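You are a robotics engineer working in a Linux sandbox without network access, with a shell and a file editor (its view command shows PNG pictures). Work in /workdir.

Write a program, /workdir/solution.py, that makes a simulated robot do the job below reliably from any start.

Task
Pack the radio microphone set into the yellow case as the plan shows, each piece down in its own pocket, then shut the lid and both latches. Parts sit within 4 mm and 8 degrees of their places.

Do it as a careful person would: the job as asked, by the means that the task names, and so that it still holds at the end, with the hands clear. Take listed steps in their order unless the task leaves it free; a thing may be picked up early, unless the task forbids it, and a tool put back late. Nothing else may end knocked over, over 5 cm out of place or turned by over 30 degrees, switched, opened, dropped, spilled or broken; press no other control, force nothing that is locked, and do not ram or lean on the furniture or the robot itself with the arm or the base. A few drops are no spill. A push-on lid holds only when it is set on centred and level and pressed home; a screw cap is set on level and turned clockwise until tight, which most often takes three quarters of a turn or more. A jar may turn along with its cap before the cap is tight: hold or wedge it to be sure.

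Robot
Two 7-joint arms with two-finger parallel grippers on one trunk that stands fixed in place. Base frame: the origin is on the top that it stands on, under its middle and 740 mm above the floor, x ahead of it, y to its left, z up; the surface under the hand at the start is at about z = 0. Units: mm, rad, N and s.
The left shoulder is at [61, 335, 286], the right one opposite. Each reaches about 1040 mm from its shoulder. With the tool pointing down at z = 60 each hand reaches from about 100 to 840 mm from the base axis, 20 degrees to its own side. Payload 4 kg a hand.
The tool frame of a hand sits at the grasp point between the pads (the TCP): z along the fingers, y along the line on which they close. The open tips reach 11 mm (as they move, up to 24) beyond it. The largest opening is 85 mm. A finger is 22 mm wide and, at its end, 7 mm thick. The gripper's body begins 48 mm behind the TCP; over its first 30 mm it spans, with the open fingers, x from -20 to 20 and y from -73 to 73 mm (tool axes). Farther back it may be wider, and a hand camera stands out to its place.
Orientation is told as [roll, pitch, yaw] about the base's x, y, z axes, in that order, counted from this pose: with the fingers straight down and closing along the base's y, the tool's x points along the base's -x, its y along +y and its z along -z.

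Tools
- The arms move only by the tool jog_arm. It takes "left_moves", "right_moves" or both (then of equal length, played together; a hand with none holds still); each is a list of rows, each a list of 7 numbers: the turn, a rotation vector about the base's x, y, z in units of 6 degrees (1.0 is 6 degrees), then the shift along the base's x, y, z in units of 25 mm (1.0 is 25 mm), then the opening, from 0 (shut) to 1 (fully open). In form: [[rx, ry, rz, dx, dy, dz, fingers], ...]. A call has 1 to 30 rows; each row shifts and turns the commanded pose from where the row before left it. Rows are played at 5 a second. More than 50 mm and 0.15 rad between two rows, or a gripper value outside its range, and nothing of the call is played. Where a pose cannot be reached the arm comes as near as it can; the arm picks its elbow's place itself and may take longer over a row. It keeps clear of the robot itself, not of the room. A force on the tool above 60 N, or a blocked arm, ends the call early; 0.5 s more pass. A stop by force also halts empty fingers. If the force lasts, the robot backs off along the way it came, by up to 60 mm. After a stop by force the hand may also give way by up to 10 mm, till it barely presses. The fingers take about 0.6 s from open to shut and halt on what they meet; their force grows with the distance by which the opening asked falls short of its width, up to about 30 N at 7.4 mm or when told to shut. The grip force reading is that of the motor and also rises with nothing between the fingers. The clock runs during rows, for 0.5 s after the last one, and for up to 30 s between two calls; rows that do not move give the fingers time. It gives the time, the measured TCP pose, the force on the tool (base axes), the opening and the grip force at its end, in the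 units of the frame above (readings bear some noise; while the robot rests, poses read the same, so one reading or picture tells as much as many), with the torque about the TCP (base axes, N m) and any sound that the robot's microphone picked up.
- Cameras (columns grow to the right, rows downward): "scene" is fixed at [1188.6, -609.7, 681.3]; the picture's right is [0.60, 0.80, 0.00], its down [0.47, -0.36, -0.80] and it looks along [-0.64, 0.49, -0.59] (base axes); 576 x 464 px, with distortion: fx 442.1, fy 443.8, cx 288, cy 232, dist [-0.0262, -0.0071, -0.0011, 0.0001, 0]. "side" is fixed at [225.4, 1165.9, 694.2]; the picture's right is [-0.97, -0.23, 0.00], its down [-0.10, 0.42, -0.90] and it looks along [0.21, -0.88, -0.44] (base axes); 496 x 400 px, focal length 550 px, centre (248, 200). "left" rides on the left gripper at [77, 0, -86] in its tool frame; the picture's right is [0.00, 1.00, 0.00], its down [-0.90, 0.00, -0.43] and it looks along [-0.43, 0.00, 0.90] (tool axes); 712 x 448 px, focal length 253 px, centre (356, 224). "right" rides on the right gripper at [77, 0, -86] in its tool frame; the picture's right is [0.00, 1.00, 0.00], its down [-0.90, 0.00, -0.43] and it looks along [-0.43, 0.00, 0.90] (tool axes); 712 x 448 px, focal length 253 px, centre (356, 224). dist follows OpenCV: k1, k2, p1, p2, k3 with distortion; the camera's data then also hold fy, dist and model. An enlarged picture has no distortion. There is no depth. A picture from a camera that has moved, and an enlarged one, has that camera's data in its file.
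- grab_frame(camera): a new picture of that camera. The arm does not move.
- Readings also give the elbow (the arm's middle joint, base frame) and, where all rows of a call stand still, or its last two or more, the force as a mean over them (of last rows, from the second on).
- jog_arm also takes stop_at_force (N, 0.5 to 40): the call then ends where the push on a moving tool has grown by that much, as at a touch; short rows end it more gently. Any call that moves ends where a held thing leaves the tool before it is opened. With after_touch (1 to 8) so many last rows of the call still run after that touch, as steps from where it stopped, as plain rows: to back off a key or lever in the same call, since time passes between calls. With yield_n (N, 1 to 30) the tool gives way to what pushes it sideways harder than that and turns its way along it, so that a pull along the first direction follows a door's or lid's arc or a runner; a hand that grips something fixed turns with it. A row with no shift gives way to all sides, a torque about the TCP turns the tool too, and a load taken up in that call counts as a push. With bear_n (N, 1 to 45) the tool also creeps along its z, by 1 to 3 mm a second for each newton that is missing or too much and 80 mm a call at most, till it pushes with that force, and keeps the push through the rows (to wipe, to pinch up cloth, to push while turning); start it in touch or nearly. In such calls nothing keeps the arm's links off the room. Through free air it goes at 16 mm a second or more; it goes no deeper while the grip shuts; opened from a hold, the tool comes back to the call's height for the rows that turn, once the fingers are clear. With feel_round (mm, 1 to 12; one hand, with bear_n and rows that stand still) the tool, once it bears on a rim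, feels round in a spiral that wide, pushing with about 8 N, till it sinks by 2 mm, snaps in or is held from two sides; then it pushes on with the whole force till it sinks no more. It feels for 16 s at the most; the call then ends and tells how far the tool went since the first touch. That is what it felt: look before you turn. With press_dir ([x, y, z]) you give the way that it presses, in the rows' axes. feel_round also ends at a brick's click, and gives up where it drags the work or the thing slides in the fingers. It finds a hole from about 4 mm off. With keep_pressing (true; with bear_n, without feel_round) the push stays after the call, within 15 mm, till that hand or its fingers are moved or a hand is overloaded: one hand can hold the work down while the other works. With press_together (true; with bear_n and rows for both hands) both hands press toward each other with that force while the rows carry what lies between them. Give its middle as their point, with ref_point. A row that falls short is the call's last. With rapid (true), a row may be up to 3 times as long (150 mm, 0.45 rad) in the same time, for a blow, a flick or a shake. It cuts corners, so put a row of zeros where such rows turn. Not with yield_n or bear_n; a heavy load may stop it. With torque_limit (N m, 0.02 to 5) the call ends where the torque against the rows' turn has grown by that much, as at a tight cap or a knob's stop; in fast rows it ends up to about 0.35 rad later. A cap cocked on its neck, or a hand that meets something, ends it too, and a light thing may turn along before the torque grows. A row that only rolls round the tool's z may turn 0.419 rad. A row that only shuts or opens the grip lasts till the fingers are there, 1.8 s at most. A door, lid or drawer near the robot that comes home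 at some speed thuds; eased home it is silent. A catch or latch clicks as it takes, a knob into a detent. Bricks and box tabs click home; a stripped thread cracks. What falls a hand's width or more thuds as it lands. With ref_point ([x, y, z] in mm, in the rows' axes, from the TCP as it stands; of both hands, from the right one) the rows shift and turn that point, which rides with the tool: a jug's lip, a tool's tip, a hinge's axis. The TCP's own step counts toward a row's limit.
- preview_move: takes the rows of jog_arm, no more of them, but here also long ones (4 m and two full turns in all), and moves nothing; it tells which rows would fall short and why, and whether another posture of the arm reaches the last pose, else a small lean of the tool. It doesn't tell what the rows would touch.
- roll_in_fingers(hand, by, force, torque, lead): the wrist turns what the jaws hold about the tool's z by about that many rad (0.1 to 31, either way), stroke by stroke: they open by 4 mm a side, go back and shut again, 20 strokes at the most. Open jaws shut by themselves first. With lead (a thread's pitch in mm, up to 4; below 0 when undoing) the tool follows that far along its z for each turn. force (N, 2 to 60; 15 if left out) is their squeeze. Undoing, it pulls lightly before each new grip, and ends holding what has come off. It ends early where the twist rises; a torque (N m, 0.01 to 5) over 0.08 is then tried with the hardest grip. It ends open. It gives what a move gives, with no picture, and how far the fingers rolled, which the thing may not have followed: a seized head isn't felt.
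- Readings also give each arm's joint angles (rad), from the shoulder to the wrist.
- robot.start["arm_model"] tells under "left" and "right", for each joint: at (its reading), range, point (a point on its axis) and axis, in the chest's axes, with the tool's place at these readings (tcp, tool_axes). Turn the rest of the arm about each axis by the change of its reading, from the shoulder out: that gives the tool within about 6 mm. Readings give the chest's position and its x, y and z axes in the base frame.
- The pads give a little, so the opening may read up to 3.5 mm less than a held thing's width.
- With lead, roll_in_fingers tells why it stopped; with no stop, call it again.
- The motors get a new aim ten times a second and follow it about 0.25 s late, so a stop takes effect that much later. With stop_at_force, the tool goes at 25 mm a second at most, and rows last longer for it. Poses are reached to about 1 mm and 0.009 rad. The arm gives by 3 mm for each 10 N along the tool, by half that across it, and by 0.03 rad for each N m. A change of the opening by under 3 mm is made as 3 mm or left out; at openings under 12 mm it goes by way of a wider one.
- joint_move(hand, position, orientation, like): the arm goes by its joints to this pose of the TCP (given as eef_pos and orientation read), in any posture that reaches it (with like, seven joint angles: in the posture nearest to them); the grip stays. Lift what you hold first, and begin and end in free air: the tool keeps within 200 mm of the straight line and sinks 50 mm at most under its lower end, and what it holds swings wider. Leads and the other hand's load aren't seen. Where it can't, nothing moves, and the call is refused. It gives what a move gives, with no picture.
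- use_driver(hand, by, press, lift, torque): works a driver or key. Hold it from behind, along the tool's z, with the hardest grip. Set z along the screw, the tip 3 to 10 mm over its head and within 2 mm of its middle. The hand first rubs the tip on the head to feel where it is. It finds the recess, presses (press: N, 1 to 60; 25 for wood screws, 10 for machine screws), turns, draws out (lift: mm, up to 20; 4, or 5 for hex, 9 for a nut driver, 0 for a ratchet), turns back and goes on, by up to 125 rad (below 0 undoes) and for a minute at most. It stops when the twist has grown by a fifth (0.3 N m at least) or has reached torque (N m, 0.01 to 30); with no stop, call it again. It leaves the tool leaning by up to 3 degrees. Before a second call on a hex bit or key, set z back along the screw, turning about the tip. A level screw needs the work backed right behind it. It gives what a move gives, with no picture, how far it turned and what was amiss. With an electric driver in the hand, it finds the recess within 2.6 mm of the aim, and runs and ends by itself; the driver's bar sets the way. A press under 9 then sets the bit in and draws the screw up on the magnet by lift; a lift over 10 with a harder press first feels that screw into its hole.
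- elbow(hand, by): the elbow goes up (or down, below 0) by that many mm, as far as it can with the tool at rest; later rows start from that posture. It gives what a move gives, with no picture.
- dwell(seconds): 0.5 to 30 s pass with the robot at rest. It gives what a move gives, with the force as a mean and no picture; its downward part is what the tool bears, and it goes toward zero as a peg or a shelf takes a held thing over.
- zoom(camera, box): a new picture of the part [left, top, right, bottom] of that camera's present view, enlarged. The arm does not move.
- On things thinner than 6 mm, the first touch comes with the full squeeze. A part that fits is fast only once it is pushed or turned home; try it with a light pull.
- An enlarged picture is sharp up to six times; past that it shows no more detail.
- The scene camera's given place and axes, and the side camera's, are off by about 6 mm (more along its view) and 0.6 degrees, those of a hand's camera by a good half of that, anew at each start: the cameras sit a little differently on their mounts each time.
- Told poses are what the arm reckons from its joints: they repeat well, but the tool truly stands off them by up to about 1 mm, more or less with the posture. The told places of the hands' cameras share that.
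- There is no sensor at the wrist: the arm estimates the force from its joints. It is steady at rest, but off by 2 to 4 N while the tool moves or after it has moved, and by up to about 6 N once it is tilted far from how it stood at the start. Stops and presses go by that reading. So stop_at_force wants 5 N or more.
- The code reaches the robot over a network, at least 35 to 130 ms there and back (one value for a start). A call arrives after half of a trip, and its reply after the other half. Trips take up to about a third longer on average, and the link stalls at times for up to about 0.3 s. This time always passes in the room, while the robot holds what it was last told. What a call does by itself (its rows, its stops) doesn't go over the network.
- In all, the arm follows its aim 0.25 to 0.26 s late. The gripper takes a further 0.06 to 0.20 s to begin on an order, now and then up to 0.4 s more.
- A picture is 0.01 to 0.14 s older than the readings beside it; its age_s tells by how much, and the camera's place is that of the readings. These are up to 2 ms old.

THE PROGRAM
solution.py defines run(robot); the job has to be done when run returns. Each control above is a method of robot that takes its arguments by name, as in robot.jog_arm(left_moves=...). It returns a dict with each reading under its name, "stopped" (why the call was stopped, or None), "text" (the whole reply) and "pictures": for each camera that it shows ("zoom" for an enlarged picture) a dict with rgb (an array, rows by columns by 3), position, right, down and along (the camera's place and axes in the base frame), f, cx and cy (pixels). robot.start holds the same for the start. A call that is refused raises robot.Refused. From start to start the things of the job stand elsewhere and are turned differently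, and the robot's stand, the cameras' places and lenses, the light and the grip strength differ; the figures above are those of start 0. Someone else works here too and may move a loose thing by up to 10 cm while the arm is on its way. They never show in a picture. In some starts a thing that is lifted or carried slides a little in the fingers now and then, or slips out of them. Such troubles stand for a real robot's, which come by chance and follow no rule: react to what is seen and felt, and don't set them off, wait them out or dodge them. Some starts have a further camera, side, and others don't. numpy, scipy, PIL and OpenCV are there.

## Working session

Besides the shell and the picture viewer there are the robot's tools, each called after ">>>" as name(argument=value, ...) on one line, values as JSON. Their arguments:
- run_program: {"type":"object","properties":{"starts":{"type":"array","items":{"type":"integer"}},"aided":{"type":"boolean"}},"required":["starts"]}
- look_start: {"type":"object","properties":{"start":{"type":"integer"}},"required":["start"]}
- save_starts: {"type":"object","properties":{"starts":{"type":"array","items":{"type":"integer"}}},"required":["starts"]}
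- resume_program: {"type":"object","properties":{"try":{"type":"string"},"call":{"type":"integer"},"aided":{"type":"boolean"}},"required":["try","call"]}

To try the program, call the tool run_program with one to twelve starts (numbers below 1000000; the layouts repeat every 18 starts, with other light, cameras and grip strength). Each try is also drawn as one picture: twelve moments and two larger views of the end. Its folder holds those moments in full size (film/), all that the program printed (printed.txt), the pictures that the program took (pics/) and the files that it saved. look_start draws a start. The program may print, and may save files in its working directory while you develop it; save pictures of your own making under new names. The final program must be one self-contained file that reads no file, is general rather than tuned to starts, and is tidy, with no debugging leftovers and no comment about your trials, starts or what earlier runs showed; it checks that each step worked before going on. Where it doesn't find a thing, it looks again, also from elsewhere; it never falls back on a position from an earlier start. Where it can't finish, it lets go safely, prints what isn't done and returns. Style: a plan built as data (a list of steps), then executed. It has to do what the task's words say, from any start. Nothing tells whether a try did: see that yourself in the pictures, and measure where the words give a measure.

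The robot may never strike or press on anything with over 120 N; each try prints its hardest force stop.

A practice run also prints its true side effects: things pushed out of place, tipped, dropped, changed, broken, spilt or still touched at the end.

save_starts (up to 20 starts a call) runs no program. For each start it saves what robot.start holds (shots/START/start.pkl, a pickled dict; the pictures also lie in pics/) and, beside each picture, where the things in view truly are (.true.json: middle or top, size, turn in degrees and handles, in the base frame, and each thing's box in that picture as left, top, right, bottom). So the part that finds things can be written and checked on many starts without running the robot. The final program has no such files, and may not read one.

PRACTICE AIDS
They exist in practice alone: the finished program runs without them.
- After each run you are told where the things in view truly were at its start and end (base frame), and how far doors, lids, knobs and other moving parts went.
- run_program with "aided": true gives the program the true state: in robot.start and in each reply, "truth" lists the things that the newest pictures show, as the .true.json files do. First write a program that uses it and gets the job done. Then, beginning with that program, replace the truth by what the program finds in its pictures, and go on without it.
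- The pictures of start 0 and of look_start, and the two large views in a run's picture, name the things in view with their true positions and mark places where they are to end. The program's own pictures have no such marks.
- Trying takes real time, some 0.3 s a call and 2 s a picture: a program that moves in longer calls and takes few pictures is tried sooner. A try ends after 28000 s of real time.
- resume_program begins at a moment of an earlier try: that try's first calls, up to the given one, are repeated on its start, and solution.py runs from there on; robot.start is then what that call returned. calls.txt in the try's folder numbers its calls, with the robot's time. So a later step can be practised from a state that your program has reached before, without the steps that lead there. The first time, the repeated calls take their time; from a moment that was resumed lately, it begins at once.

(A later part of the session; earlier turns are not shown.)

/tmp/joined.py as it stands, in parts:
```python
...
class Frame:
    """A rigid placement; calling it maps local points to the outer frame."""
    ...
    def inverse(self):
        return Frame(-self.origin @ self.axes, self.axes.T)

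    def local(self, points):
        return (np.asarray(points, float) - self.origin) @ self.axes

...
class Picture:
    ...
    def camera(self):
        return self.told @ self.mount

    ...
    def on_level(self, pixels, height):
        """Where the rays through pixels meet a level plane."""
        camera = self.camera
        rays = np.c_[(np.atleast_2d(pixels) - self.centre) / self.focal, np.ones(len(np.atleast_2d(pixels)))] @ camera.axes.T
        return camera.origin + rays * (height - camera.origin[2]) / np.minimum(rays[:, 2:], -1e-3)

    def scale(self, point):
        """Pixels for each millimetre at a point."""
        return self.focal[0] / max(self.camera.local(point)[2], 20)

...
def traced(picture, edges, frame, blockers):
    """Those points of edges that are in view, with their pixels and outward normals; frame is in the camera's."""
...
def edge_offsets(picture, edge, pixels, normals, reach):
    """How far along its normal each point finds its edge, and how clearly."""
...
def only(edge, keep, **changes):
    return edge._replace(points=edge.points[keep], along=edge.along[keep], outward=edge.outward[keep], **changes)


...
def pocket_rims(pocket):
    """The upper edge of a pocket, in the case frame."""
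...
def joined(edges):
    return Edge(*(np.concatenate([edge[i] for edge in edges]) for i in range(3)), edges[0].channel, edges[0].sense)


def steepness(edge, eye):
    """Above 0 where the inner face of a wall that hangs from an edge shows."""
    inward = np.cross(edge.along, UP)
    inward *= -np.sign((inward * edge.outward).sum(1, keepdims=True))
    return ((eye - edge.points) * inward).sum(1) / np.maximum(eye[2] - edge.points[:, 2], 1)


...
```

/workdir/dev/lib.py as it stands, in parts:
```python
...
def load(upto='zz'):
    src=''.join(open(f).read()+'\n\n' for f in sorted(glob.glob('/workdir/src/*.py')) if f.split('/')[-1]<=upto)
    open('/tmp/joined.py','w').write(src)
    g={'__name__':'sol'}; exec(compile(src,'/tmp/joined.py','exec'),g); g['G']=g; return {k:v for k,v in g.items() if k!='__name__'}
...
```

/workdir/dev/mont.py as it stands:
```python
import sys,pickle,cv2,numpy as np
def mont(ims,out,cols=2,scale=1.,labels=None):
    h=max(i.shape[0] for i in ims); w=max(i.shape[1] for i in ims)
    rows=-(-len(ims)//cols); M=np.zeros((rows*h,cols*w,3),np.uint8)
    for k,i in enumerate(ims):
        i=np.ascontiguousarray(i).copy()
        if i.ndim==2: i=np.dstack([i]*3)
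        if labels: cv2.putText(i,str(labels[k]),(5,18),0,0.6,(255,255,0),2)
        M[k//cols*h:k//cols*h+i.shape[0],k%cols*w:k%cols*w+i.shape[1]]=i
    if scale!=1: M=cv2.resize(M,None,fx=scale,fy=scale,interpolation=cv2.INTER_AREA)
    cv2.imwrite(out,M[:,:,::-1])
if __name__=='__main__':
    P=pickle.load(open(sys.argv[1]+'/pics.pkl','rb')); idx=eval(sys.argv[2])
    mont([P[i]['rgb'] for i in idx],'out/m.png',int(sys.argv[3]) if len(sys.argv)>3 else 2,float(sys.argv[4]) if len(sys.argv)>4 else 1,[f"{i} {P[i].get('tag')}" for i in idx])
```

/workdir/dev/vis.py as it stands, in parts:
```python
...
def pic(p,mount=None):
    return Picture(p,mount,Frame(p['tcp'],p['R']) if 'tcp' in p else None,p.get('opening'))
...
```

```bash
cd /workdir && cat src/e_pictures.py src/f_outlines.py; cat dev/lib.py dev/vis.py dev/v1.py
```

```text
# ---------------------------------------------------------------- pictures and edge fitting

HUES = {"red": (1, 13), "orange": (27, 9), "gold": (42, 12), "yellow": (51, 9), "green": (130, 32), "blue": (219, 20)}
STRONG_EDGE = {"light": 0.22, "tint": 0.3}      # the step across an edge that counts in full


class Picture:
    """A picture with its camera; a hand's picture also knows where the fingers hide the view."""

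    def __init__(self, shot, mount=None, tool=None, opening=None):
        self.rgb = shot["rgb"]
        self.told = Frame(shot["position"], np.c_[shot["right"], shot["down"], shot["along"]])
        self.mount, self.tool, self.opening = mount or Frame(), tool, opening
        self.focal = np.array([shot["f"], shot.get("fy") or shot["f"]], float)
        self.centre = np.array([shot["cx"], shot["cy"]], float) - 0.5
        self.distortion = shot.get("dist")
        self.size = np.array(self.rgb.shape[1::-1])
        self.cache = {}

    @property
    def camera(self):
        return self.told @ self.mount

    def pixels(self, seen):
        """Pixel positions of points in the camera's frame."""
        flat = np.clip(seen[..., :2] / np.maximum(seen[..., 2:], 1e-3), -20, 20)
        if self.distortion is not None:
            square = np.minimum((flat ** 2).sum(-1, keepdims=True), 2)
            flat = flat * (1 + self.distortion[0] * square + self.distortion[1] * square ** 2)
        return flat * self.focal + self.centre

    def project(self, points):
        return self.pixels(self.camera.local(points))

    def on_level(self, pixels, height):
        """Where the rays through pixels meet a level plane."""
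        camera = self.camera
        rays = np.c_[(np.atleast_2d(pixels) - self.centre) / self.focal, np.ones(len(np.atleast_2d(pixels)))] @ camera.axes.T
        return camera.origin + rays * (height - camera.origin[2]) / np.minimum(rays[:, 2:], -1e-3)

    def scale(self, point):
        """Pixels for each millimetre at a point."""
        return self.focal[0] / max(self.camera.local(point)[2], 20)

    def open_view(self):
        """1 where the picture shows the room, 0 at its border and where the hand is in the way."""
        if "open" not in self.cache:
            mask = np.zeros(self.rgb.shape[:2], np.uint8)
            mask[2:-2, 2:-2] = 1
            if self.tool is not None:
                spheres = hand_spheres(self.opening)
                seen = self.camera.local(self.tool(spheres[:, :3]))
                ring = np.array([(np.cos(a), np.sin(a), 0) for a in np.arange(10) * np.pi / 5])
                for centre, radius in zip(seen, spheres[:, 3] + 2.2):
                    if centre[2] > radius + 5:
                        edge = centre + radius * ring @ rod("", (0, 0, 0), centre, 1).frame.axes.T
                        cv2.fillConvexPoly(mask, np.round(self.pixels(edge)).astype(np.int32), 0)
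            self.cache["open"] = mask.astype(np.float32)
        return self.cache["open"]

    def colours(self):
        """The picture from 0 to 1, with the cast of the light taken out."""
        if "colours" not in self.cache:
            rgb = cv2.GaussianBlur(self.rgb.astype(np.float32) / 255, (0, 0), 0.7)
            some = rgb[::4, ::4].reshape(-1, 3)
            some = some[(some.max(1) > 0.2) & (some.max(1) < 0.95) & (some.min(1) > 0.68 * some.max(1))]
            cast = np.median(some / some.mean(1, keepdims=True), axis=0) if len(some) > 300 else np.ones(3, np.float32)
            self.cache["colours"] = rgb / cast
        return self.cache["colours"]

    def channel(self, name):
        """The log of the brightness ("light"), or how strongly each pixel has one of HUES (0 to 1)."""
        if name not in self.cache:
            rgb = self.colours()
            if name == "light":
                self.cache[name] = np.log(rgb.mean(2) + 0.05)
            else:
                if "hsv" not in self.cache:
                    self.cache["hsv"] = cv2.split(cv2.cvtColor(rgb, cv2.COLOR_RGB2HSV))
                hue, saturation, value = self.cache["hsv"]
                middle, spread = HUES[name]
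                vivid = np.clip((saturation * value / (value + 0.04) - 0.12) / 0.45, 0, 1)
                self.cache[name] = vivid * np.exp(-0.5 * (((hue - middle + 180) % 360 - 180) / spread) ** 4)
        return self.cache[name]

    def slopes(self, name, blur):
        """A channel's gradient, scaled so that a strong edge gives 1 at any blur."""
        key = (name, round(blur, 1))
        if key not in self.cache:
            smooth = cv2.GaussianBlur(self.channel(name), (0, 0), blur)
            gain = np.float32(2.5 * np.hypot(blur, 1.1) / STRONG_EDGE.get(name, STRONG_EDGE["tint"]))
            self.cache[key] = np.dstack(np.gradient(smooth)[::-1]) * gain
        return self.cache[key]


def sample(image, pixels):
    """An image's values at pixel positions of any shape; 0 outside."""
    flat = pixels.reshape(-1, 2).astype(np.float32)
    padded = np.resize(flat, (len(flat) // 256 + 1, 256, 2))
    values = cv2.remap(image, padded, None, cv2.INTER_LINEAR).reshape(-1, *image.shape[2:])
    return values[:len(flat)].reshape(*pixels.shape[:-1], *image.shape[2:])


# Points on an edge of a thing, the edge's direction, a direction to its outer side, the channel that shows it,
# and whether that channel is higher inside (1), lower inside (-1) or either (0).
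Edge = namedtuple("Edge", "points along outward channel sense")
# A thing in a picture: edges(eye) lists its edges as seen from a point in its frame, and place(change) is its
# frame in the camera's after a change of the fitted values.
Sight = namedtuple("Sight", "picture edges place blockers")
Fit = namedtuple("Fit", "change support count")


def traced(picture, edges, frame, blockers):
    """Those points of edges that are in view, with their pixels and outward normals; frame is in the camera's."""
    for edge in edges:
        seen = frame(edge.points)
        pixels = picture.pixels(seen)
        normals = unit(picture.pixels(frame(edge.points + edge.along)) - pixels)[:, ::-1] * (1, -1)
        normals *= np.sign(((picture.pixels(frame(edge.points + edge.outward)) - pixels) * normals).sum(1, keepdims=True))
        shown = (seen[:, 2] > 15) & (sample(picture.open_view(), pixels) > 0.99)
        if blockers is not None and shown.any():
            shown[shown] = ~blockers.hide(picture.camera.origin, picture.camera(seen[shown]))
        if shown.any():
            yield edge, edge.points[shown], pixels[shown], normals[shown]


def response(picture, edge, pixels, normals, blur):
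    """How well the picture shows an edge at these pixels."""
    fall = -(sample(picture.slopes(edge.channel, blur), pixels) * normals).sum(-1)
    return fall * edge.sense if edge.sense else np.abs(fall)


def search(picture, edges, frames, reach, step, blockers=None):
    """(score, frame) for the level shift of each frame that best lays a thing's edges on the picture's."""
    offsets = np.arange(-reach, reach + 1e-6, step)
    shifts = np.array([(x, y, 0) for x in offsets for y in offsets])
    camera, found = picture.camera, []
    blur = np.clip(0.5 * step * picture.scale(frames[0].origin), 1, 8)
    for frame in frames:
        total, count = np.zeros(len(shifts)), 0
        local = camera.inverse() @ frame
        for edge, points, _, normals in traced(picture, edges(frame.local(camera.origin)), local, blockers):
            pixels = picture.pixels(local(points) + (shifts @ camera.axes)[:, None])
            total += np.tanh(np.maximum(response(picture, edge, pixels, normals, blur), 0)).sum(1)
            count += len(points)
        best = np.argmax(total)
        found.append((total[best] / (count + 8), frame.shifted(shifts[best])))
    return sorted(found, key=lambda pair: -pair[0])


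def edge_offsets(picture, edge, pixels, normals, reach):
    """How far along its normal each point finds its edge, and how clearly."""
    steps = np.arange(-reach - 1.5, reach + 1.51, 0.5)
    line = pixels[:, None] + steps[:, None] * normals[:, None]
    sideways = 1.5 * normals[:, None, ::-1] * (1, -1)
    strength = sum(response(picture, edge, line + side * sideways, normals[:, None], 0.7) for side in (-1, 0, 1)) / 3
    peaks = (strength >= np.roll(strength, 1, 1)) & (strength > np.roll(strength, -1, 1)) & (np.abs(steps) <= reach)
    merit = np.where(peaks, np.sqrt(np.maximum(strength, 0)) * np.exp(-0.5 * (steps / reach) ** 2), 0)
    best, rows = np.argmax(merit, axis=1), np.arange(len(pixels))
    clear = np.where(merit[rows, best] > 0, np.clip(strength[rows, best], 0, 1), 0)
    colours = sum(sample(picture.colours(), line + side * sideways) for side in (-1, 0, 1))
    strength = np.linalg.norm(np.gradient(colours, axis=1), axis=2)
    best = np.clip(np.argmax(strength * (np.abs(steps - steps[best, None]) <= 2), axis=1), 1, len(steps) - 2)
    before, peak, after = (strength[rows, best + i] for i in (-1, 0, 1))
    between_steps = np.clip(0.5 * (after - before) / np.maximum(2 * peak - before - after, 1e-6), -1, 1)
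    return steps[best] + 0.5 * between_steps, clear


def fit(sights, spread, reaches=(3.0, 2.0, 1.2, 1.0)):
    """The change, with the given prior spread, that lays edges on their pictures; reaches are in mm."""
    spread = np.array(spread, float)
    change, support, count = np.zeros(len(spread)), 0.0, 0
    for reach in reaches:
        slopes, offsets, weights, tolerances = [], [], [], []
        for picture, edges, place, blockers in sights:
            frame = place(change)
            nudged = [place(change + 1e-3 * step) for step in np.diag(spread)]
            for edge, points, pixels, normals in traced(picture, edges(frame.inverse().origin), frame, blockers):
                scale = picture.focal[0] / np.median(frame(points)[:, 2])
                width = max(reach * scale, 2.5)
                offset, clear = edge_offsets(picture, edge, pixels, normals, width)
                slopes.append(np.array([((picture.pixels(other(points)) - pixels) * normals).sum(1) * 1e3 for other in nudged]).T)
                offsets.append(offset)
                weights.append(np.where(clear > 0.2, clear, 0))
                tolerances.append(np.full(len(points), max(0.3 * width, 0.9)))
        if not slopes:
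            return Fit(change, 0.0, 0)
        slopes, offsets, weights, tolerances = map(np.concatenate, (slopes, offsets, weights, tolerances))
        trust = min(1.0, 40 * len(sights) / len(offsets))
        step = np.zeros(len(spread))
        for _ in range(6):
            left = (offsets - slopes @ step) / tolerances
            weighted = slopes * (trust * weights / tolerances ** 2 / (1 + left ** 2) ** 1.5)[:, None]
            step = np.linalg.solve(weighted.T @ slopes + np.eye(len(spread)), weighted.T @ offsets - change / spread)
        change = change + step * spread
        count = len(offsets)
        support = np.mean((weights > 0) & (np.abs(offsets - slopes @ step) < 2 * tolerances))
    return Fit(change, support, count)


def nudge(change):
    """A small motion from three shifts and a rotation vector."""
    return Frame(change[:3], spin(change[3:]))


def refine(picture, edges, frame, spread, blockers=None, **options):
    """A thing's frame fitted to one picture, and the fit; spread is about its own axes (shifts, then turns)."""
    local = picture.camera.inverse() @ frame
    found = fit([Sight(picture, edges, lambda change: local @ nudge(change), blockers)], np.maximum(spread, 1e-6), **options)
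    return frame @ nudge(found.change), found
# ---------------------------------------------------------------- how the things look

def loop_edge(corners, channel, sense, spacing=3.0, trim=1.2):
    """Points along a closed convex loop, clear of the corners of its longer sides."""
    corners = np.array(corners, float)
    points, along = [], []
    for a, b in zip(corners, np.roll(corners, -1, axis=0)):
        length = np.linalg.norm(b - a)
        if length > 1:
            count = max(int((length - 2 * trim) / spacing), 1)
            points.append(a + np.outer(trim + (np.arange(count) + 0.5) / count * (length - 2 * trim), (b - a) / length))
            along.append(np.tile((b - a) / length, (count, 1)))
    points = np.concatenate(points)
    return Edge(points, np.concatenate(along), unit(points - corners.mean(0)), channel, sense)


def only(edge, keep, **changes):
    return edge._replace(points=edge.points[keep], along=edge.along[keep], outward=edge.outward[keep], **changes)


def silhouette(vertices, eye, channel, sense, spacing=3.0):
    """The outline of a convex body."""
    seen = rod("", eye, vertices.mean(0), 1).frame.axes.T @ (vertices - eye).T
    hull = cv2.convexHull((1000 * seen[:2] / np.maximum(seen[2], 1)).T.astype(np.float32).copy(), returnPoints=False)
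    return loop_edge(vertices[hull.ravel()], channel, sense, spacing)


def oblong(x, y, z, length, width):
    return np.array([(x + sx * length / 2, y + sy * width / 2, z) for sx, sy in ((-1, -1), (1, -1), (1, 1), (-1, 1))])


def circle(x, y, z, radius, count=40):
    angles = np.arange(count) * 2 * np.pi / count
    return np.c_[x + radius * np.cos(angles), y + radius * np.sin(angles), np.full(count, z)]


def bevelled(half, bevel):
    return np.array([np.multiply(signs, half - bevel * (np.arange(3) != axis))
                     for signs in itertools.product((-1, 1), repeat=3) for axis in range(3)])


def lathed(profile):
    """Vertices of a body of revolution from (z, radius) pairs."""
    return np.concatenate([circle(0, 0, z, radius) for z, radius in profile])


WINDSHIELD_SHAPE = lathed([(-30, 18.5), (-27, 21), (12, 21), (17, 20.3), (22, 18.4), (27, 14.5), (30, 10)])
TIN_SHAPE = lathed([(-26, 20.5), (18, 21), (26, 21)])
MIC_BODY = lathed([(-83, MIC_RADIUS), (51, MIC_RADIUS)])[:, [2, 0, 1]]
MIC_RING = np.concatenate([circle(0, 0, x, 24, 6) for x in (51, 63)])[:, [2, 0, 1]]


def mic_edges(kind, eye):
    body = silhouette(MIC_BODY, eye, kind.tint, 1)
    clear = ~Solids([rod("", (51, 0, 0), (63, 0, 0), 21)]).hide(eye, body.points, spare=0.5)
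    edges = [only(body, clear & (np.abs(body.along[:, 0]) > 0.9))]
    for x, side in ((-83, -1), (51, 1)):
        rim = loop_edge(circle(0, 0, x, MIC_RADIUS)[:, [2, 0, 1]], kind.tint, 1)
        facing = (unit(eye - rim.points) * rim.outward).sum(1) > 0.25
        if side < 0 or eye[0] < 49:
            edges.append(only(rim._replace(outward=np.tile([side, 0.0, 0.0], (len(rim.points), 1))), facing))
    if eye[0] > 53:
        ring = loop_edge(MIC_RING[:6], kind.tint, -1, spacing=2.0)
        reach = (ring.points - eye) * ((ring.points[:, 2:] - 12) / (eye[2] - ring.points[:, 2:])) + ring.points
        edges.append(only(ring, (ring.points[:, 2] > 12) & (np.abs(reach[:, 1]) < 9)))
    return edges


def piece_edges(kind):
    """A function that lists a piece's edges as seen from a point in its frame."""
    half = np.array(kind.size) / 2

    def edges(eye):
        if kind.form == "mic":
            return mic_edges(kind, eye)
        if kind is WINDSHIELD:
            return [silhouette(WINDSHIELD_SHAPE, eye, kind.tint, 1)]
        if kind is TIN:
            body = silhouette(TIN_SHAPE, eye, kind.tint, 1)
            out = [only(body, body.points[:, 2] < 14), loop_edge(circle(0, 0, half[2], 21), "light", 0)]
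        elif kind.tint == "pale":
            out = [silhouette(bevelled(half, kind.bevel), eye, "light", 0)]
        else:
            out = [silhouette(bevelled(half, kind.bevel), eye, kind.tint, 1)]
        if unit(eye - half * UP)[2] > 0.3:
            if kind.label:
                label = oblong(0, 0, half[2] + 0.2, *kind.label)
                out.append(loop_edge(label, *((kind.tint, -1) if kind.tint in HUES and kind is not TIN else ("light", 1))))
            if kind is RECEIVER:
                out += [loop_edge(circle(x, 0, half[2] + 0.5, 6, 14), "gold", 1) for x in (-54, 54)]
        return out

    return edges


def pocket_rims(pocket):
    """The upper edge of a pocket, in the case frame."""
    kind, frame = pocket.kinds[0], Frame.flat(pocket.x, pocket.y, pocket.yaw, FOAM_TOP)
    if kind.form == "round":
        return [loop_edge(frame(circle(0, 0, 0, kind.size[0] / 2 + 1.5, 32)), "light", 0)]
    if kind.form == "box":
        return [loop_edge(frame(oblong(0, 0, 0, kind.size[0] + 3, kind.size[1] + 3)), "light", 0, 4.0, 2.5)]
    rims = [loop_edge(frame(oblong(x, 0, 0, length, width)), "light", 0, 5.0, 2.5) for x, length, width in ((-27, 152, 33), (76, 54, 51))]
    return [only(rim, np.abs(frame.local(rim.points)[:, 0] - 49) > 1) for rim in rims]


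def joined(edges):
    return Edge(*(np.concatenate([edge[i] for edge in edges]) for i in range(3)), edges[0].channel, edges[0].sense)


def steepness(edge, eye):
    """Above 0 where the inner face of a wall that hangs from an edge shows."""
    inward = np.cross(edge.along, UP)
    inward *= -np.sign((inward * edge.outward).sum(1, keepdims=True))
    return ((eye - edge.points) * inward).sum(1) / np.maximum(eye[2] - edge.points[:, 2], 1)


def open_case_edges(empty):
    """A function that lists the edges of the open case's tray with these pockets empty."""
    rims = joined([rim for pocket in empty for rim in pocket_rims(pocket)]) if empty else None
    foot = loop_edge(oblong(0, 0, FOAM_TOP, 316, 236), "yellow", -1, 5.0, 6)
    crown = loop_edge(oblong(0, 0, RIM - 1, 316, 236), "yellow", -1, 5.0, 6)

    def edges(eye):
        out = [only(foot, steepness(foot, eye) > 0.03), only(crown, steepness(crown, eye) < -0.03)]
        if rims:
            slope = steepness(rims, eye)
            out += [only(rims, slope > 0.12, sense=-1), only(rims, slope < -0.02, sense=1)]
        return out

    return edges
import glob,sys,pickle,json
def load(upto='zz'):
    src=''.join(open(f).read()+'\n\n' for f in sorted(glob.glob('/workdir/src/*.py')) if f.split('/')[-1]<=upto)
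    open('/tmp/joined.py','w').write(src)
    g={'__name__':'sol'}; exec(compile(src,'/tmp/joined.py','exec'),g); g['G']=g; return {k:v for k,v in g.items() if k!='__name__'}
NAMES={'radio receiver':'RECEIVER','mains adapter':'ADAPTER','lapel tin':'TIN','red belt pack':'RED_PACK','blue belt pack':'BLUE_PACK','spare cell':'CELL','windshield':'WINDSHIELD','red vocal microphone':'RED_MIC','blue vocal microphone':'BLUE_MIC'}
def truth(s):
    T={}
    for f in glob.glob(f'/workdir/shots/{s%18}/pics/*.true.json'):
        for t in json.load(open(f))['things']: T[(t['name'],tuple(t['centre']))]=t
    return list(T.values())
import sys; sys.path.insert(0,'/workdir/dev')
from lib import *
globals().update(load())
from mont import mont
def pic(p,mount=None):
    return Picture(p,mount,Frame(p['tcp'],p['R']) if 'tcp' in p else None,p.get('opening'))
def overlay(P,edges,frame,blockers=None,im=None,reach=1.0):
    im=P.rgb.copy() if im is None else im; loc=P.camera.inverse()@frame
    for e,pts,px,n in traced(P,edges(loc.inverse().origin),loc,blockers):
        w=max(reach*P.focal[0]/np.median(loc(pts)[:,2]),2.5); o,c=edge_offsets(P,e,px,n,w)
        for u,oo,cc in zip(px,o,c): cv2.circle(im,tuple(np.round(u*16).astype(int)),20,(0,255,0) if cc>.2 and abs(oo)<max(.6*w,1.8) else (255,0,255),-1,cv2.LINE_AA,4)
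    return im
from vis import *
D=pickle.load(open('runs/004_start4/pics.pkl','rb'))
v=np.load('out/v4.npy'); print(v[:10])
case=Frame.flat(v[6],v[7],v[8]/200); mount=Frame(v[:3],spin(v[3:6]/300))
use=[1,2,3,4,5,6,7,9,10,11,12,13,14,15,20,21,22,23,24,25,26,17,31]
Ps=[pic(D[i],mount) for i in use]
E_=open_case_edges(POCKETS)
def sights(E): return [Sight(P,E,(lambda c,P=P:(P.camera@nudge(c[:6])).inverse()@case@nudge(np.r_[c[6:8],0,0,0,c[8]])),None) for P in Ps]
t=time.time(); f=fit(sights(lambda eye:E_(eye)[2:]),[3,3,3,.01,.01,.01,3,3,.02]); print(f,time.time()-t)
c=f.change; case=case@nudge(np.r_[c[6:8],0,0,0,c[8]]); mount=mount@nudge(c[:6]); pickle.dump((case.origin,case.axes,mount.origin,mount.axes),open('out/cal4.pkl','wb'))
R=[]
for P in Ps:
    P.mount=mount; loc=P.camera.inverse()@case; eye=loc.inverse().origin
    for k,e0 in enumerate(E_(eye)):
      for e,pts,px,n in traced(P,[e0],loc,None):
        o,cl=edge_offsets(P,e,px,n,max(4,3*P.scale(case.origin)))
        z=pts[0,2]; Q=case.local(P.on_level(px+o[:,None]*n,z))
        for p,q,c_ in zip(pts,Q,cl):
            if c_>.4: R.append([k,*p[:2],*q[:2],*eye])
R=np.array(R)
for k in(0,1):
  for ax,sg in((0,1),(0,-1),(1,1),(1,-1)):
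    r=R[(R[:,0]==k)&(abs(R[:,1+ax]*sg-(158,118)[ax])<.1)]
    if len(r):
        st=(r[:,1+ax]-r[:,5+ax])*sg/(r[:,7]-50); print(k,ax,sg,len(r),[(round(float(np.median(st[m])),2),round(float(np.median(r[m,3+ax])),2)) for m in [(np.round(st*5)==j) for j in np.unique(np.round(st*5))] if m.sum()>10])
mont([overlay(Ps[i],E_,case) for i in(0,3,7,14)],'out/m.png',2)
```

```bash
cd /workdir && cat dev/base.py dev/ex3.py dev/ex4.py dev/ex7.py dev/mont.py dev/t2.py; head -60 out/summ.txt; ls runs; ls runs/005* runs/006*
```

```text
import numpy as np, pickle, time, os
from scipy.spatial.transform import Rotation as Rot
R0=np.diag([-1.,1.,-1.])
def rz(a): return Rot.from_rotvec([0,0,a]).as_matrix()
def ry(a): return Rot.from_rotvec([0,a,0]).as_matrix()
def rx(a): return Rot.from_rotvec([a,0,0]).as_matrix()
def ori2R(o): return Rot.from_euler('xyz',o).as_matrix()@R0
def R2ori(R): return Rot.from_matrix(R@R0).as_euler('xyz')
def tool(yaw,pitch=0.): return rz(np.radians(yaw))@ry(np.radians(pitch))@R0
class B:
    def __init__(s,robot):
        s.r=robot; s.last=dict(robot.start); s.op={'left':1.,'right':1.}; s.pics=[]; s.cmd={h:s.pose(h) for h in('left','right')}
    def upd(s,d):
        s.last.update(d); return d
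    def pose(s,h): return np.array(s.last[h+'_eef_pos'],float),ori2R(s.last[h+'_orientation'])
    def move(s,h,p,R=None,op=None,step=45,**kw):
        p0,Ra=s.cmd[h]
        if R is None: R=Ra
        if op is not None: s.op[h]=op
        d=np.array(p,float)-p0; w=Rot.from_matrix(R@Ra.T).as_rotvec()
        n=int(max(1,np.ceil(np.linalg.norm(d)/step),np.ceil(np.linalg.norm(w)/0.14)))
        rows=[list(map(float,list(w/n/np.radians(6))+list(d/n/25)+[s.op[h]]))]*n
        while rows:
            r=s.upd(s.r.jog_arm(**{h+'_moves':rows[:30]},**kw)); rows=rows[30:]
            if r['stopped']: print('STOP',r['stopped']); break
        p1,R1=s.pose(h); s.cmd[h]=(p1,R1) if r['stopped'] else (np.array(p,float),R)
        print('move',h,np.round(p,1),'err',(p1-p).round(1),np.degrees(Rot.from_matrix(R1@R.T).as_rotvec()).round(2),'F',s.last[h+'_contact_force'],'t',s.last['time_s'])
        return r
    def grab(s,c,box=None,tag=''):
        r=s.r.grab_frame(camera=c) if box is None else s.r.zoom(camera=c,box=box)
        p=dict(list(r['pictures'].values())[0]); p['cam']=c; p['tag']=tag; p['box']=box
        if c in('left','right'): p['tcp'],p['R']=s.pose(c); p['opening']=s.last[c+'_opening']
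        p['truth']=r.get('truth')
        s.pics.append(p); return r
    def save(s): pickle.dump(s.pics,open('pics.pkl','wb'))
    def zoom(s,h,tag,X,z):
        p,R=s.pose(h); d=R.T@(np.array(X,float)-p)-[77,0,-86]
        u=np.array([d[1],d@[-.903,0,-.43]])/(d@[-.43,0,.903])*253+[356,224]; w=np.array([356,224])/z
        u=np.clip(u,w,[712,448]-w); s.grab(h,[float(x) for x in np.r_[u-w,u+w]],tag)
def tipz(w): return 11+57.5*(np.sqrt(1-((w/2-5.7)/57.5)**2)-0.765)
def run(robot):
    b=B(robot)
    TT=robot.start['truth']
    def near(n,xy): return min([t for t in TT if t['name']==n],key=lambda t:np.hypot(*(np.array(t['centre'][:2])-xy)))
    C=np.array([391,-94,0.]); Y=134.19; Rc=rz(np.radians(Y))
    def proj(p,X):
        d=np.array(X)-p['position']; return np.array([d@p['right'],d@p['down']])/(d@p['along'])*p['f']+[p['cx'],p['cy']]
    def zoom(h,tag,X,z):
        p,R=b.pose(h); pos=p+R@[77,0,-86]
        u=proj(dict(position=pos,right=R[:,1],down=R@[-.903,0,-.43],along=R@[-.43,0,.903],f=253,cx=356,cy=224),X); w=np.array([356,224])/z
        u=np.clip(u,w,[712,448]-w); b.grab(h,[float(x) for x in np.r_[u-w,u+w]],tag)
    b.move('right',b.pose('right')[0]+[0,0,100])
    jmove(b,'right',[600,-400,400],tool(-135))
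    jmove(b,'left',[400,200,300],tool(Y))
    zoom('right','grip',b.pose('left')[0]+[0,0,100],4)
    def pick_place(h,n,xy,w,ztip,gyaw,pocket,pyaw,off=0):
        t=near(n,xy); P=np.array(t['centre']); P[2]=0; y=t['yaw']+gyaw if gyaw is not None else pyaw
        P+=rz(np.radians(t['yaw']))@[off,0,0]
        z=ztip+tipz(w)
        jmove(b,h,P+[0,0,200],tool(y))
        b.move(h,P+[0,0,120],op=min(1,(w+25)/85))
        zoom(h,n+' hover',t['centre'],2)
        b.move(h,P+[0,0,z],step=25)
        r=b.move(h,P+[0,0,z],op=0.); print(n,'opening',r[h+'_opening'],r[h+'_gripper_force'],r[h+'_contact_force'])
        zoom(h,n+' gripped',P+[0,0,ztip],1.5)
        b.move(h,P+[0,0,z+100])
        Q=C+Rc@[*pocket,0]
        b.move(h,Q+[0,0,z+100],tool(pyaw))
        r=b.move(h,Q+[0,0,z+55]); b.upd(robot.dwell(seconds=0.5)); print(b.last[h+'_contact_force'],b.last[h+'_ft_torque'],b.last[h+'_opening'])
        zoom(h,n+' over',Q+[0,0,60],1.5)
        r=b.move(h,Q+[0,0,z-2],step=5,stop_at_force=8); print(n,'floor',b.pose(h)[0][2]-z,r['stopped'],b.last[h+'_contact_force'])
        p=b.pose(h)[0]
        b.move(h,p,op=(w+8)/85)
        r=b.move(h,p+[0,0,110])
        zoom(h,n+' placed',Q+[0,0,60],2)
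        for t in b.pics[-1]['truth']:
            if t['name']==n: print('  truth',t,(Rc.T@(t['centre']-C)).round(1))
    pick_place('left','blue vocal microphone',[323,233],30,4,0,(41.6+15,-83),Y,15)
    pick_place('left','red belt pack',[234,83],22,46,0,(-113.5,23),Y)
    pick_place('left','windshield',[176,164],42,38,None,(118.7,-29),Y)
    pick_place('left','lapel tin',[146,-9],42,38,None,(120.8,77),Y)
    pick_place('left','spare cell',[100,135],20,40,0,(108.7,23),Y)
    b.move('left',[400,200,300])
    pick_place('right','red vocal microphone',[761,-183],30,4,0,(-40.7-15,-29),Y-180,15)
    pick_place('right','radio receiver',[643,-338],42,44,0,(-75,77),Y)
    pick_place('right','blue belt pack',[736,-270],22,46,0,(-33.7,23),Y)
    pick_place('right','spare cell',[636,-83],20,40,0,(42.4,23),Y-180)
    b.move('right',C+Rc@[-50,0,300])
    zoom('left','grip',b.pose('right')[0]+[0,0,100],3)
    b.grab('right',tag='end')
    b.save()
def run(robot):
    b=B(robot)
    b.move('right',b.pose('right')[0]+[0,0,100])
    jmove(b,'right',[600,-480,420],tool(-135))
    O=dict(mic=[323,233,19],pack=[234,83,33],tin=[146,-9,26],cell=[100,135,29],foam=[176,164,30],ada=[-40,157,28])
    def look(p,yaw,pitch,names):
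        jmove(b,'left',p,tool(yaw,pitch)); b.upd(robot.dwell(seconds=0.5))
        for n in names:
            X=O[n]; d=np.linalg.norm(b.pose('left')[0]+b.pose('left')[1]@[77,0,-86]-X)
            b.zoom('left',n,X,min(6,d/253*448/(230 if n in('mic','rec') else 110)))
    look([330,150,170],134,0,['mic','pack','foam','cell','tin'])
    look([400,330,120],224,-35,['mic','pack','foam','cell','tin','ada'])
    look([230,110,200],170,-10,['ada','pack','foam','cell','tin'])
    look([300,200,170],224,10,['mic','pack','foam'])
    b.move('left',[300,200,260])
    look([180,20,220],120,-10,['ada','foam','cell'])
    b.move('left',[300,100,300])
    O['rec']=[643,-338,32]; O['mic']=[761,-183,19]
    look([620,-150,200],280,-20,['rec','mic'])
    look([640,-300,200],134,-20,['rec'])
    look([640,-290,200],224,0,['rec'])
    jmove(b,'left',[560,-100,300],tool(134))
    jmove(b,'right',[600,-430,420],tool(-270,-40))
    b.zoom('right','grip',b.pose('left')[0]+[0,0,110],2)
    b.move('left',[560,-100,300],tool(90),op=0.3)
    b.zoom('right','grip',b.pose('left')[0]+[0,0,110],2)
    b.move('left',[560,-100,300],tool(180),op=0.5)
    b.zoom('right','grip',b.pose('left')[0]+[0,0,110],2)
    b.pics[-1]['other']=b.pose('left')
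    b.move('left',[411,4,130],tool(134))
    for i in range(3): b.upd(robot.dwell(seconds=0.5)); print(b.pose('left')[0],b.last['left_orientation'])
    for i in range(3): b.move('left',b.cmd['left'][0])
    for d in [.3]*5+[-.3]*8+[1,1,-1,-1]:
        b.move('left',b.cmd['left'][0]+[d,0,0])
    for i in range(6):
        b.move('left',b.cmd['left'][0]+[0,0,-4],stop_at_force=8)
    for i in range(4):
        b.move('left',b.cmd['left'][0]+[0,0,20*(-1)**i],step=5)
    b.save()
def run(robot):
    b=B(robot); 
    c=dict(centre=[392,-110],yaw=127); C=np.r_[c['centre'][:2],0]; cy=c['yaw']; Rc=rz(np.radians(cy))
    W=lambda x,y,z: C+Rc@[x,y,z]
    def show(tag,cam='scene'):
        r=b.grab(cam,None,tag)
        print(tag,[(t['name'][12:17],t.get('now',t['centre']+[t.get('yaw')])) for t in r['truth'] if 'case' in t['name']])
    def rows(h,pts,op,**kw):
        p=b.cmd[h][0]; rr=[]
        for q in pts: rr.append([0,0,0]+list(map(float,(q-p)/25))+[op]); p=q
        r=b.upd(robot.jog_arm(**{h+'_moves':rr},**kw)); b.op[h]=op
        b.cmd[h]=(b.pose(h)[0],b.cmd[h][1]) if r['stopped'] else (p,b.cmd[h][1])
        print('rows',(Rc.T@(b.pose(h)[0]-C)).round(1),'want',(Rc.T@(p-C)).round(1),'F',(Rc.T@r[h+'_contact_force']).round(1),r[h+'_ft_torque'],r[h+'_opening'],r['stopped'],[l for l in r['text'].split(chr(10)) if not l.startswith(('left','right','chest','time'))],[k for k in r if not k.startswith(('left','right','chest','time','stop','text','pict','truth'))])
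        return r

    b.op['left']=0
    b.move('left',W(-100,-200,160)); 
    b.move('right',W(0,50,300),op=0.5); b.move('right',W(0,50,145))
    r=rows('right',np.linspace(W(0,50,145),W(0,50,115),16)[1:],0.5,stop_at_force=8); print(r['text'][:300])
    r=rows('right',[b.cmd['right'][0]]*5,0.5,bear_n=35,keep_pressing=True); print(r['text'][:400]); show('press')
    for x in(-100,100):
        b.move('left',W(x,-190,160)); b.move('left',W(x,-190,88))
        for y in range(-176,-146,3):
            r=rows('left',np.linspace(b.cmd['left'][0],W(x,y,88),3)[1:],0); show('push%d'%y); print(r['right_contact_force'])
            if np.linalg.norm(r['left_contact_force'])>45: break
        b.move('left',W(x,-190,88)); b.move('left',W(x,-190,160)); show('pushed','left')
    b.move('right',W(0,50,300)); show('end','left')
    b.save()
import sys,pickle,cv2,numpy as np
def mont(ims,out,cols=2,scale=1.,labels=None):
    h=max(i.shape[0] for i in ims); w=max(i.shape[1] for i in ims)
    rows=-(-len(ims)//cols); M=np.zeros((rows*h,cols*w,3),np.uint8)
    for k,i in enumerate(ims):
        i=np.ascontiguousarray(i).copy()
        if i.ndim==2: i=np.dstack([i]*3)
        if labels: cv2.putText(i,str(labels[k]),(5,18),0,0.6,(255,255,0),2)
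        M[k//cols*h:k//cols*h+i.shape[0],k%cols*w:k%cols*w+i.shape[1]]=i
    if scale!=1: M=cv2.resize(M,None,fx=scale,fy=scale,interpolation=cv2.INTER_AREA)
    cv2.imwrite(out,M[:,:,::-1])
if __name__=='__main__':
    P=pickle.load(open(sys.argv[1]+'/pics.pkl','rb')); idx=eval(sys.argv[2])
    mont([P[i]['rgb'] for i in idx],'out/m.png',int(sys.argv[3]) if len(sys.argv)>3 else 2,float(sys.argv[4]) if len(sys.argv)>4 else 1,[f"{i} {P[i].get('tag')}" for i in idx])
import sys; sys.path.insert(0,'/workdir/dev')
from lib import *
globals().update(load())
class H: pass
def scene_of(T):
    sc=Scene()
    for t in T:
        x,y,_=t['centre']; yaw=np.radians(t.get('yaw',0))
        if t['name']=='yellow case': sc.case=Case(Frame.flat(x,y,yaw))
        if t['name']=='packing plan': sc.board=Frame.flat(x,y,yaw)
    for t in T:
        x,y,_=t['centre']; yaw=np.radians(t.get('yaw',0))
        if t['name'] in NAMES:
            k=globals()[NAMES[t['name']]]; sc.pieces.append(Piece(k,on_table(k,x,y,sc.case.frame.yaw if k is WINDSHIELD else yaw)))
    sc.board=sc.board or Frame.flat(440,-570,2.35)
    return sc
def park(h):
    s=np.sign(h.arm.shoulder[1]); p=np.r_[h.arm.shoulder+(200,270*s,100),0,0,0]; p[5]=h.arm.bearing(p)+np.pi; return p
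if __name__=='__main__':
  for s in eval(sys.argv[1]):
    d=pickle.load(open(f'/workdir/shots/{s}/start.pkl','rb')); sc=scene_of(truth(s)); hands=[]
    for n in('left','right'):
        h=H(); h.side=n; h.arm=Arm(n,d); h.aim=park(h); h.joints=h.arm.posture(h.aim); h.parked=h.arm.solids(h.joints,85); hands.append(h)
    out=[]; T0=time.time()
    for pk in POCKETS:
        t0=time.time(); r=None; n=[]
        for awk in(False,True):
            opts=[]
            for p in sc.pieces:
                if p.kind is pk.kinds[0] and not p.pocket:
                    for h,o in(hands,hands[::-1]):
                        so=sc.solids(p)+o.parked; opts+=[(c,t,p,so) for c,t in transfers(h,so,p,seats(sc.case.frame,pk),awk)]
            opts.sort(key=lambda o:o[0]); n.append(len(opts))
            for i,(c,t,p,so) in enumerate(opts[:25]):
                r=rehearse(t,so)
                if r: break
            if r: break
        else:
            print(s,POCKETS.index(pk),pk.name,'FAIL',n,round(time.time()-t0,1),[(p.frame.origin.round(),sc.case.frame.local(p.frame.origin).round(),np.degrees(p.frame.yaw).round()) for p in sc.pieces if p.kind is pk.kinds[0] and not p.pocket]); continue
        take=(p.frame@t.grasp.frame).tool_pose(); flip=abs(wrap(t.target.frame.yaw-sc.case.frame.yaw-pk.yaw))>0.1 and p.kind.text
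        out.append(f"{p.kind.name[-4:]}:{t.hand.side[0]}{np.degrees(take[4]):.0f}{'F' if flip else ''}{'T' if t.grasp.twist else ''}{'W' if t.grasp.width>p.kind.size[1] else ''} c{c:.0f}"+(f" #{i}" if i else '')+(f' {time.time()-t0:.0f}s' if time.time()-t0>2 else ''))
        p.pocket=pk; p.seat=sc.case.frame.inverse()@t.target.frame
    print(s,' | '.join(out),round(time.time()-T0))
===== 0 cams ['scene', 'right', 'left', 'side'] L [535.2, 94.0, 258.4] R [360.9, -284.6, 350.5] [1188.6 -609.7  681.3] [0.1, -0.0, 285.7]
   blue belt pack [654.0, -235.0, 33.0] [58.0, 22.0, 66.0] 28.0  rel [-258. -123.]
   blue vocal microphone [309.0, 256.0, 19.0] [202.0, 48.0, 42.0] 135.0  rel [ 341. -143.]
   lapel tin [161.0, -148.0, 26.0] [42.0, 42.0, 52.0] 93.0  rel [108. 218.]
   mains adapter [127.0, 70.0, 28.0] [70.0, 36.0, 56.0] 66.0  rel [302. 114.]
   packing plan [452.0, -555.0, 133.0] [420.0, 193.0, 265.0] 135.0  rel [-392.  230.]
   radio receiver [580.0, -452.0, 32.0] [140.0, 42.0, 64.0] 132.0  rel [-387.   66.]
   red belt pack [420.0, 153.0, 33.0] [58.0, 22.0, 66.0] 131.0  rel [ 192. -170.]
   red vocal microphone [748.0, -190.0, 19.0] [202.0, 48.0, 42.0] -42.0  rel [-279. -226.]
   spare cell [286.0, 151.0, 29.0] [36.0, 20.0, 58.0] 6.0  rel [271. -62.]
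   spare cell [858.0, -301.0, 29.0] [36.0, 20.0, 58.0] 42.0  rel [-434. -247.]
   windshield [234.0, 108.0, 30.0] [42.0, 42.0, 60.0] 117.0  rel [268.   6.]
   windshield [531.0, -335.0, 30.0] [42.0, 42.0, 60.0] -28.0  rel [-264.   35.]
   yellow case [400.0, -103.0, 31.0] [330.0, 250.0, 62.0] 127.0  rel [0. 0.]
   yellow case left latch [595.0, -82.0, 23.0]   70.0 rel [-101. -168.]
   yellow case lid [254.0, -213.0, 183.0]   100.0 rel [  0. 183.]
   yellow case right latch [476.0, 78.0, 23.0]   70.0 rel [  99. -170.]
===== 1 cams ['scene', 'right', 'left', 'side'] L [540.0, 60.1, 316.9] R [518.9, -383.6, 283.6] [1167.  -275.5  856.2] [0.0, -0.1, 285.9]
   blue belt pack [629.0, -288.0, 33.0] [58.0, 22.0, 66.0] -89.0  rel [-221.  -30.]
   blue vocal microphone [353.0, 205.0, 19.0] [202.0, 48.0, 42.0] 136.0  rel [ 330. -155.]
   lapel tin [175.0, 194.0, 26.0] [42.0, 42.0, 52.0] 147.0  rel [441. -15.]
   mains adapter [240.0, 15.0, 28.0] [70.0, 36.0, 56.0] -59.0  rel [265.  56.]
   packing plan [433.0, -571.0, 133.0] [420.0, 193.0, 265.0] 137.0  rel [-300.  305.]
   radio receiver [541.0, -444.0, 32.0] [140.0, 42.0, 64.0] -43.0  rel [-278.  140.]
   red belt pack [302.0, 86.0, 33.0] [58.0, 22.0, 66.0] 1.0  rel [276. -37.]
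   red vocal microphone [808.0, -257.0, 19.0] [202.0, 48.0, 42.0] -40.0  rel [-318. -184.]
   spare cell [200.0, 117.0, 29.0] [36.0, 20.0, 58.0] -102.0  rel [367.  18.]
   spare cell [700.0, -467.0, 29.0] [36.0, 20.0, 58.0] 150.0  rel [-401.   37.]
   windshield [72.0, 93.0, 30.0] [42.0, 42.0, 60.0] 131.0  rel [435. 129.]
   windshield [730.0, -377.0, 30.0] [42.0, 42.0, 60.0] -80.0  rel [-354.  -45.]
   yellow case [459.0, -144.0, 31.0] [330.0, 250.0, 62.0] 132.0  rel [0. 0.]
   yellow case left latch [651.0, -104.0, 23.0]   70.0 rel [ -99. -169.]
   yellow case lid [324.0, -267.0, 183.0]   100.0 rel [ -1. 183.]
   yellow case right latch [516.0, 44.0, 23.0]   70.0 rel [ 102. -168.]
===== 2 cams ['scene', 'right', 'left', 'side'] L [430.8, 160.8, 308.5] R [467.2, -277.6, 359.6] [1165.  -239.4  854.2] [0.2, 0.1, 285.6]
   blue belt pack [643.0, -301.0, 33.0] [58.0, 22.0, 66.0] 134.0  rel [-290.  -21.]
   blue vocal microphone [314.0, 251.0, 19.0] [202.0, 48.0, 42.0] 132.0  rel [ 335. -168.]
   lapel tin [-3.0, 176.0, 26.0] [42.0, 42.0, 52.0] 136.0  rel [502. 112.]
   mains adapter [246.0, 64.0, 28.0] [70.0, 36.0, 56.0] -48.0  rel [248.  11.]
   packing plan [423.0, -542.0, 133.0] [420.0, 193.0, 265.0] 135.0  rel [-311.  304.]
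   radio receiver [579.0, -425.0, 32.0] [140.0, 42.0, 64.0] 70.0  rel [-335.  111.]
   red belt pack [93.0, 108.0, 33.0] [58.0, 22.0, 66.0] 156.0  rel [386.  90.]
   red vocal microphone [742.0, -204.0, 19.0] [202.0, 48.0, 42.0] -47.0  rel [-289. -160.]
   spare cell [316.0, 128.0, 29.0] [36.0, 20.0, 58.0] -124.0  rel [245. -84.]
   spare cell [515.0, -378.0, 29.0] [36.0, 20.0, 58.0] 59.0  rel [-257.  124.]
   windshield [150.0, 212.0, 30.0] [42.0, 42.0, 60.0] 81.0  rel [421. -23.]
   windshield [656.0, -221.0, 30.0] [42.0, 42.0, 60.0] 107.0  rel [-242.  -86.]
   yellow case [426.0, -107.0, 31.0] [330.0, 250.0, 62.0] 134.0  rel [0. 0.]
   yellow case left latch [617.0, -61.0, 23.0]   70.0 rel [-100. -169.]
   yellow case lid [295.0, -235.0, 183.0]   100.0 rel [ -1. 183.]
   yellow case right latch [477.0, 82.0, 23.0]   70.0 rel [ 101. -168.]
===== 3 cams ['scene', 'right', 'left', 'side'] L [535.8, 89.4, 269.3] R [559.1, -378.4, 253.6] [1861.7 -488.8 1062.9] [-0.1, -0.1, 285.7]
   blue belt pack [585.0, -221.0, 33.0] [58.0, 22.0, 66.0] 81.0  rel [-220.  -47.]
   blue vocal microphone [318.0, 241.0, 19.0] [202.0, 48.0, 42.0] 129.0  rel [ 296. -185.]
   lapel tin [249.0, 125.0, 26.0] [42.0, 42.0, 52.0] 95.0  rel [262. -54.]
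   mains adapter [136.0, -113.0, 28.0] [70.0, 36.0, 56.0] 99.0  rel [174. 194.]
   packing plan [442.0, -516.0, 133.0] [420.0, 193.0, 265.0] 134.0  rel [-327.  262.]
   radio receiver [759.0, -381.0, 32.0] [140.0, 42.0, 64.0] -180.0  rel [-456.  -57.]
   red belt pack [187.0, 76.0, 33.0] [58.0, 22.0, 66.0] -73.0  rel [272.  24.]
   red vocal microphone [760.0, -207.0, 19.0] [202.0, 48.0, 42.0] -44.0  rel [-334. -181.]
002_start7
003_start4
004_start4
005_start4
006_start4
007_start0
008_start0
009_start0
runs/005_start4:
calls.txt
film
film.png
pics
pics.pkl
printed.txt
solution.py

runs/006_start4:
calls.txt
film
film.png
pics
pics.pkl
printed.txt
solution.py
```

View /workdir/start0/pics/000_scene.png

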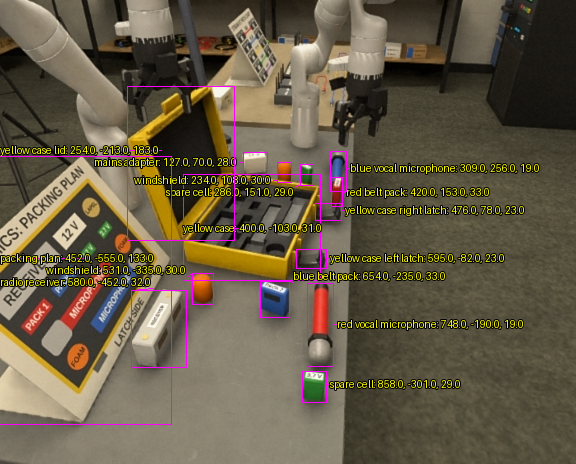

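```bash
cd /workdir && cat > dev/v2.py <<'EOF'
from vis import *
D=pickle.load(open('runs/004_start4/pics.pkl','rb'))
o,a,mo,ma=pickle.load(open('out/cal4.pkl','rb')); case=Frame(o,a); mount=Frame(mo,ma)
use=[1,2,3,4,5,6,7,9,10,11,12,13,14,15,20,21,22,23,24,25,26,17,31]
Ps=[pic(D[i],mount) for i in use]
print([ (i,D[i]['cam'],round(D[i]['f'])) for i in use])
# per pocket, per side, offsets in mm
for pk in POCKETS:
    rims=joined(pocket_rims(pk)); R=[]
    for P in Ps:
        loc=P.camera.inverse()@case; eye=loc.inverse().origin
        sl=steepness(rims,eye)
        for kind,e0 in ((0,only(rims,sl>0.15,sense=-1)),(1,only(rims,sl<-0.02,sense=1))):
            if not len(e0.points): continue
            for e,pts,px,n in traced(P,[e0],loc,None):
                o,cl=edge_offsets(P,e,px,n,max(4,3*P.scale(case.origin)))
                Q=case.local(P.on_level(px+o[:,None]*n,FOAM_TOP))
                for p,q,c_ in zip(pts,Q,cl):
                    if c_>.4: R.append([kind,*p[:2],*q[:2]])
    R=np.array(R); k=pk.kinds[0]; s=''
    if k.form=='round':
        r=R[R[:,0]==0]; A=np.c_[2*r[:,3:5],np.ones(len(r))]; b=(r[:,3:5]**2).sum(1); w=np.ones(len(r))
        for _ in range(8):
            x=np.linalg.lstsq(A*w[:,None],b*w,rcond=None)[0]; rad=np.sqrt(x[2]+x[0]**2+x[1]**2); res=np.linalg.norm(r[:,3:5]-x[:2],axis=1)-rad; w=1/(1+(res/.5)**2)
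        s=f'centre {x[:2].round(2)} r {rad:.2f} n {len(r)}'
    else:
        for ax in(0,1):
            for v in np.unique(R[:,1+ax].round(2)):
                for kind in (0,1):
                    m=(abs(R[:,1+ax]-v)<.02)&(R[:,0]==kind)
                    if m.sum()>12 and len(np.unique(R[m,2-ax].round(1)))>3: s+=f' {"xy"[ax]}{v:.1f}{"FN"[kind]}->{np.median(R[m,3+ax]):.2f}({m.sum()})'
    print(pk.name,pk.x,pk.y,s)
EOF
cd /workdir && PYTHONPATH=dev python dev/v2.py
```

```text
Traceback (most recent call last):
  File "/workdir/dev/v2.py", line 1, in <module>
    from vis import *
  File "/workdir/dev/vis.py", line 3, in <module>
    globals().update(load())
                     ~~~~^^
  File "/workdir/dev/lib.py", line 5, in load
    g={'__name__':'sol'}; exec(compile(src,'/tmp/joined.py','exec'),g); g['G']=g; return {k:v for k,v in g.items() if k!='__name__'}
                          ~~~~^^^^^^^^^^^^^^^^^^^^^^^^^^^^^^^^^^^^^^^^
  File "/tmp/joined.py", line 7, in <module>
    import cv2
ModuleNotFoundError: No module named 'cv2'
```

```bash
cd /workdir && python dev/v2.py
```

```text
[(1, 'left', 379), (2, 'left', 758), (3, 'left', 758), (4, 'left', 758), (5, 'left', 758), (6, 'left', 758), (7, 'left', 758), (9, 'left', 379), (10, 'left', 758), (11, 'left', 758), (12, 'left', 758), (13, 'left', 758), (14, 'left', 758), (15, 'left', 758), (20, 'left', 379), (21, 'left', 758), (22, 'left', 758), (23, 'left', 758), (24, 'left', 758), (25, 'left', 758), (26, 'left', 758), (17, 'left', 1011), (31, 'left', 506)]
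rear microphone pocket -40.7 -29.2  x-143.7F->-143.79(107) x62.3F->62.56(36) y-54.7F->-54.57(36) y-54.7N->-54.73(18) y-45.7F->-45.76(29) y-45.7N->-45.72(122) y-12.7F->-12.74(178) y-12.7N->-12.74(142) y-3.7F->-3.79(36)
front microphone pocket 41.6 -83.2  x-61.4F->-61.65(33) x144.6F->144.62(79) y-108.7F->-108.65(63) y-99.7F->-99.65(204) y-66.7N->-66.70(197) y-57.7F->-57.84(27) y-57.7N->-57.96(25)
right windshield pocket 118.7 -29.1 centre [118.63 -29.15] r 22.33 n 176
left windshield pocket -117.8 -83.2 centre [-117.83  -83.23] r 22.23 n 144
adapter pocket 46.6 77.0  x10.1F->9.92(28) x83.1F->83.11(48) y57.5F->57.42(17) y57.5N->57.55(152) y96.5F->96.52(160)
tin pocket 120.8 77.0 centre [120.65  77.02] r 22.42 n 95
receiver pocket -74.9 77.0  x-146.4F->-146.35(52) x-3.4F->-3.11(33) y54.5F->54.45(34) y54.5N->54.50(301) y99.5F->99.56(263) y99.5N->99.18(28)
outer cell pocket 108.7 23.0  x128.2F->128.17(38) y34.5F->34.37(47)
inner cell pocket 42.4 23.0  x61.9F->62.03(28) y34.5F->34.36(69)
outer belt pack pocket -113.5 23.0  x-144.0F->-142.33(60) y10.5F->10.57(14) y10.5N->10.57(21) y35.5F->35.37(74)
inner belt pack pocket -33.7 23.0  x-64.2F->-64.16(45) x-3.2F->-3.12(20) y10.5F->10.50(14) y10.5N->10.42(105) y35.5F->35.34(124)
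```

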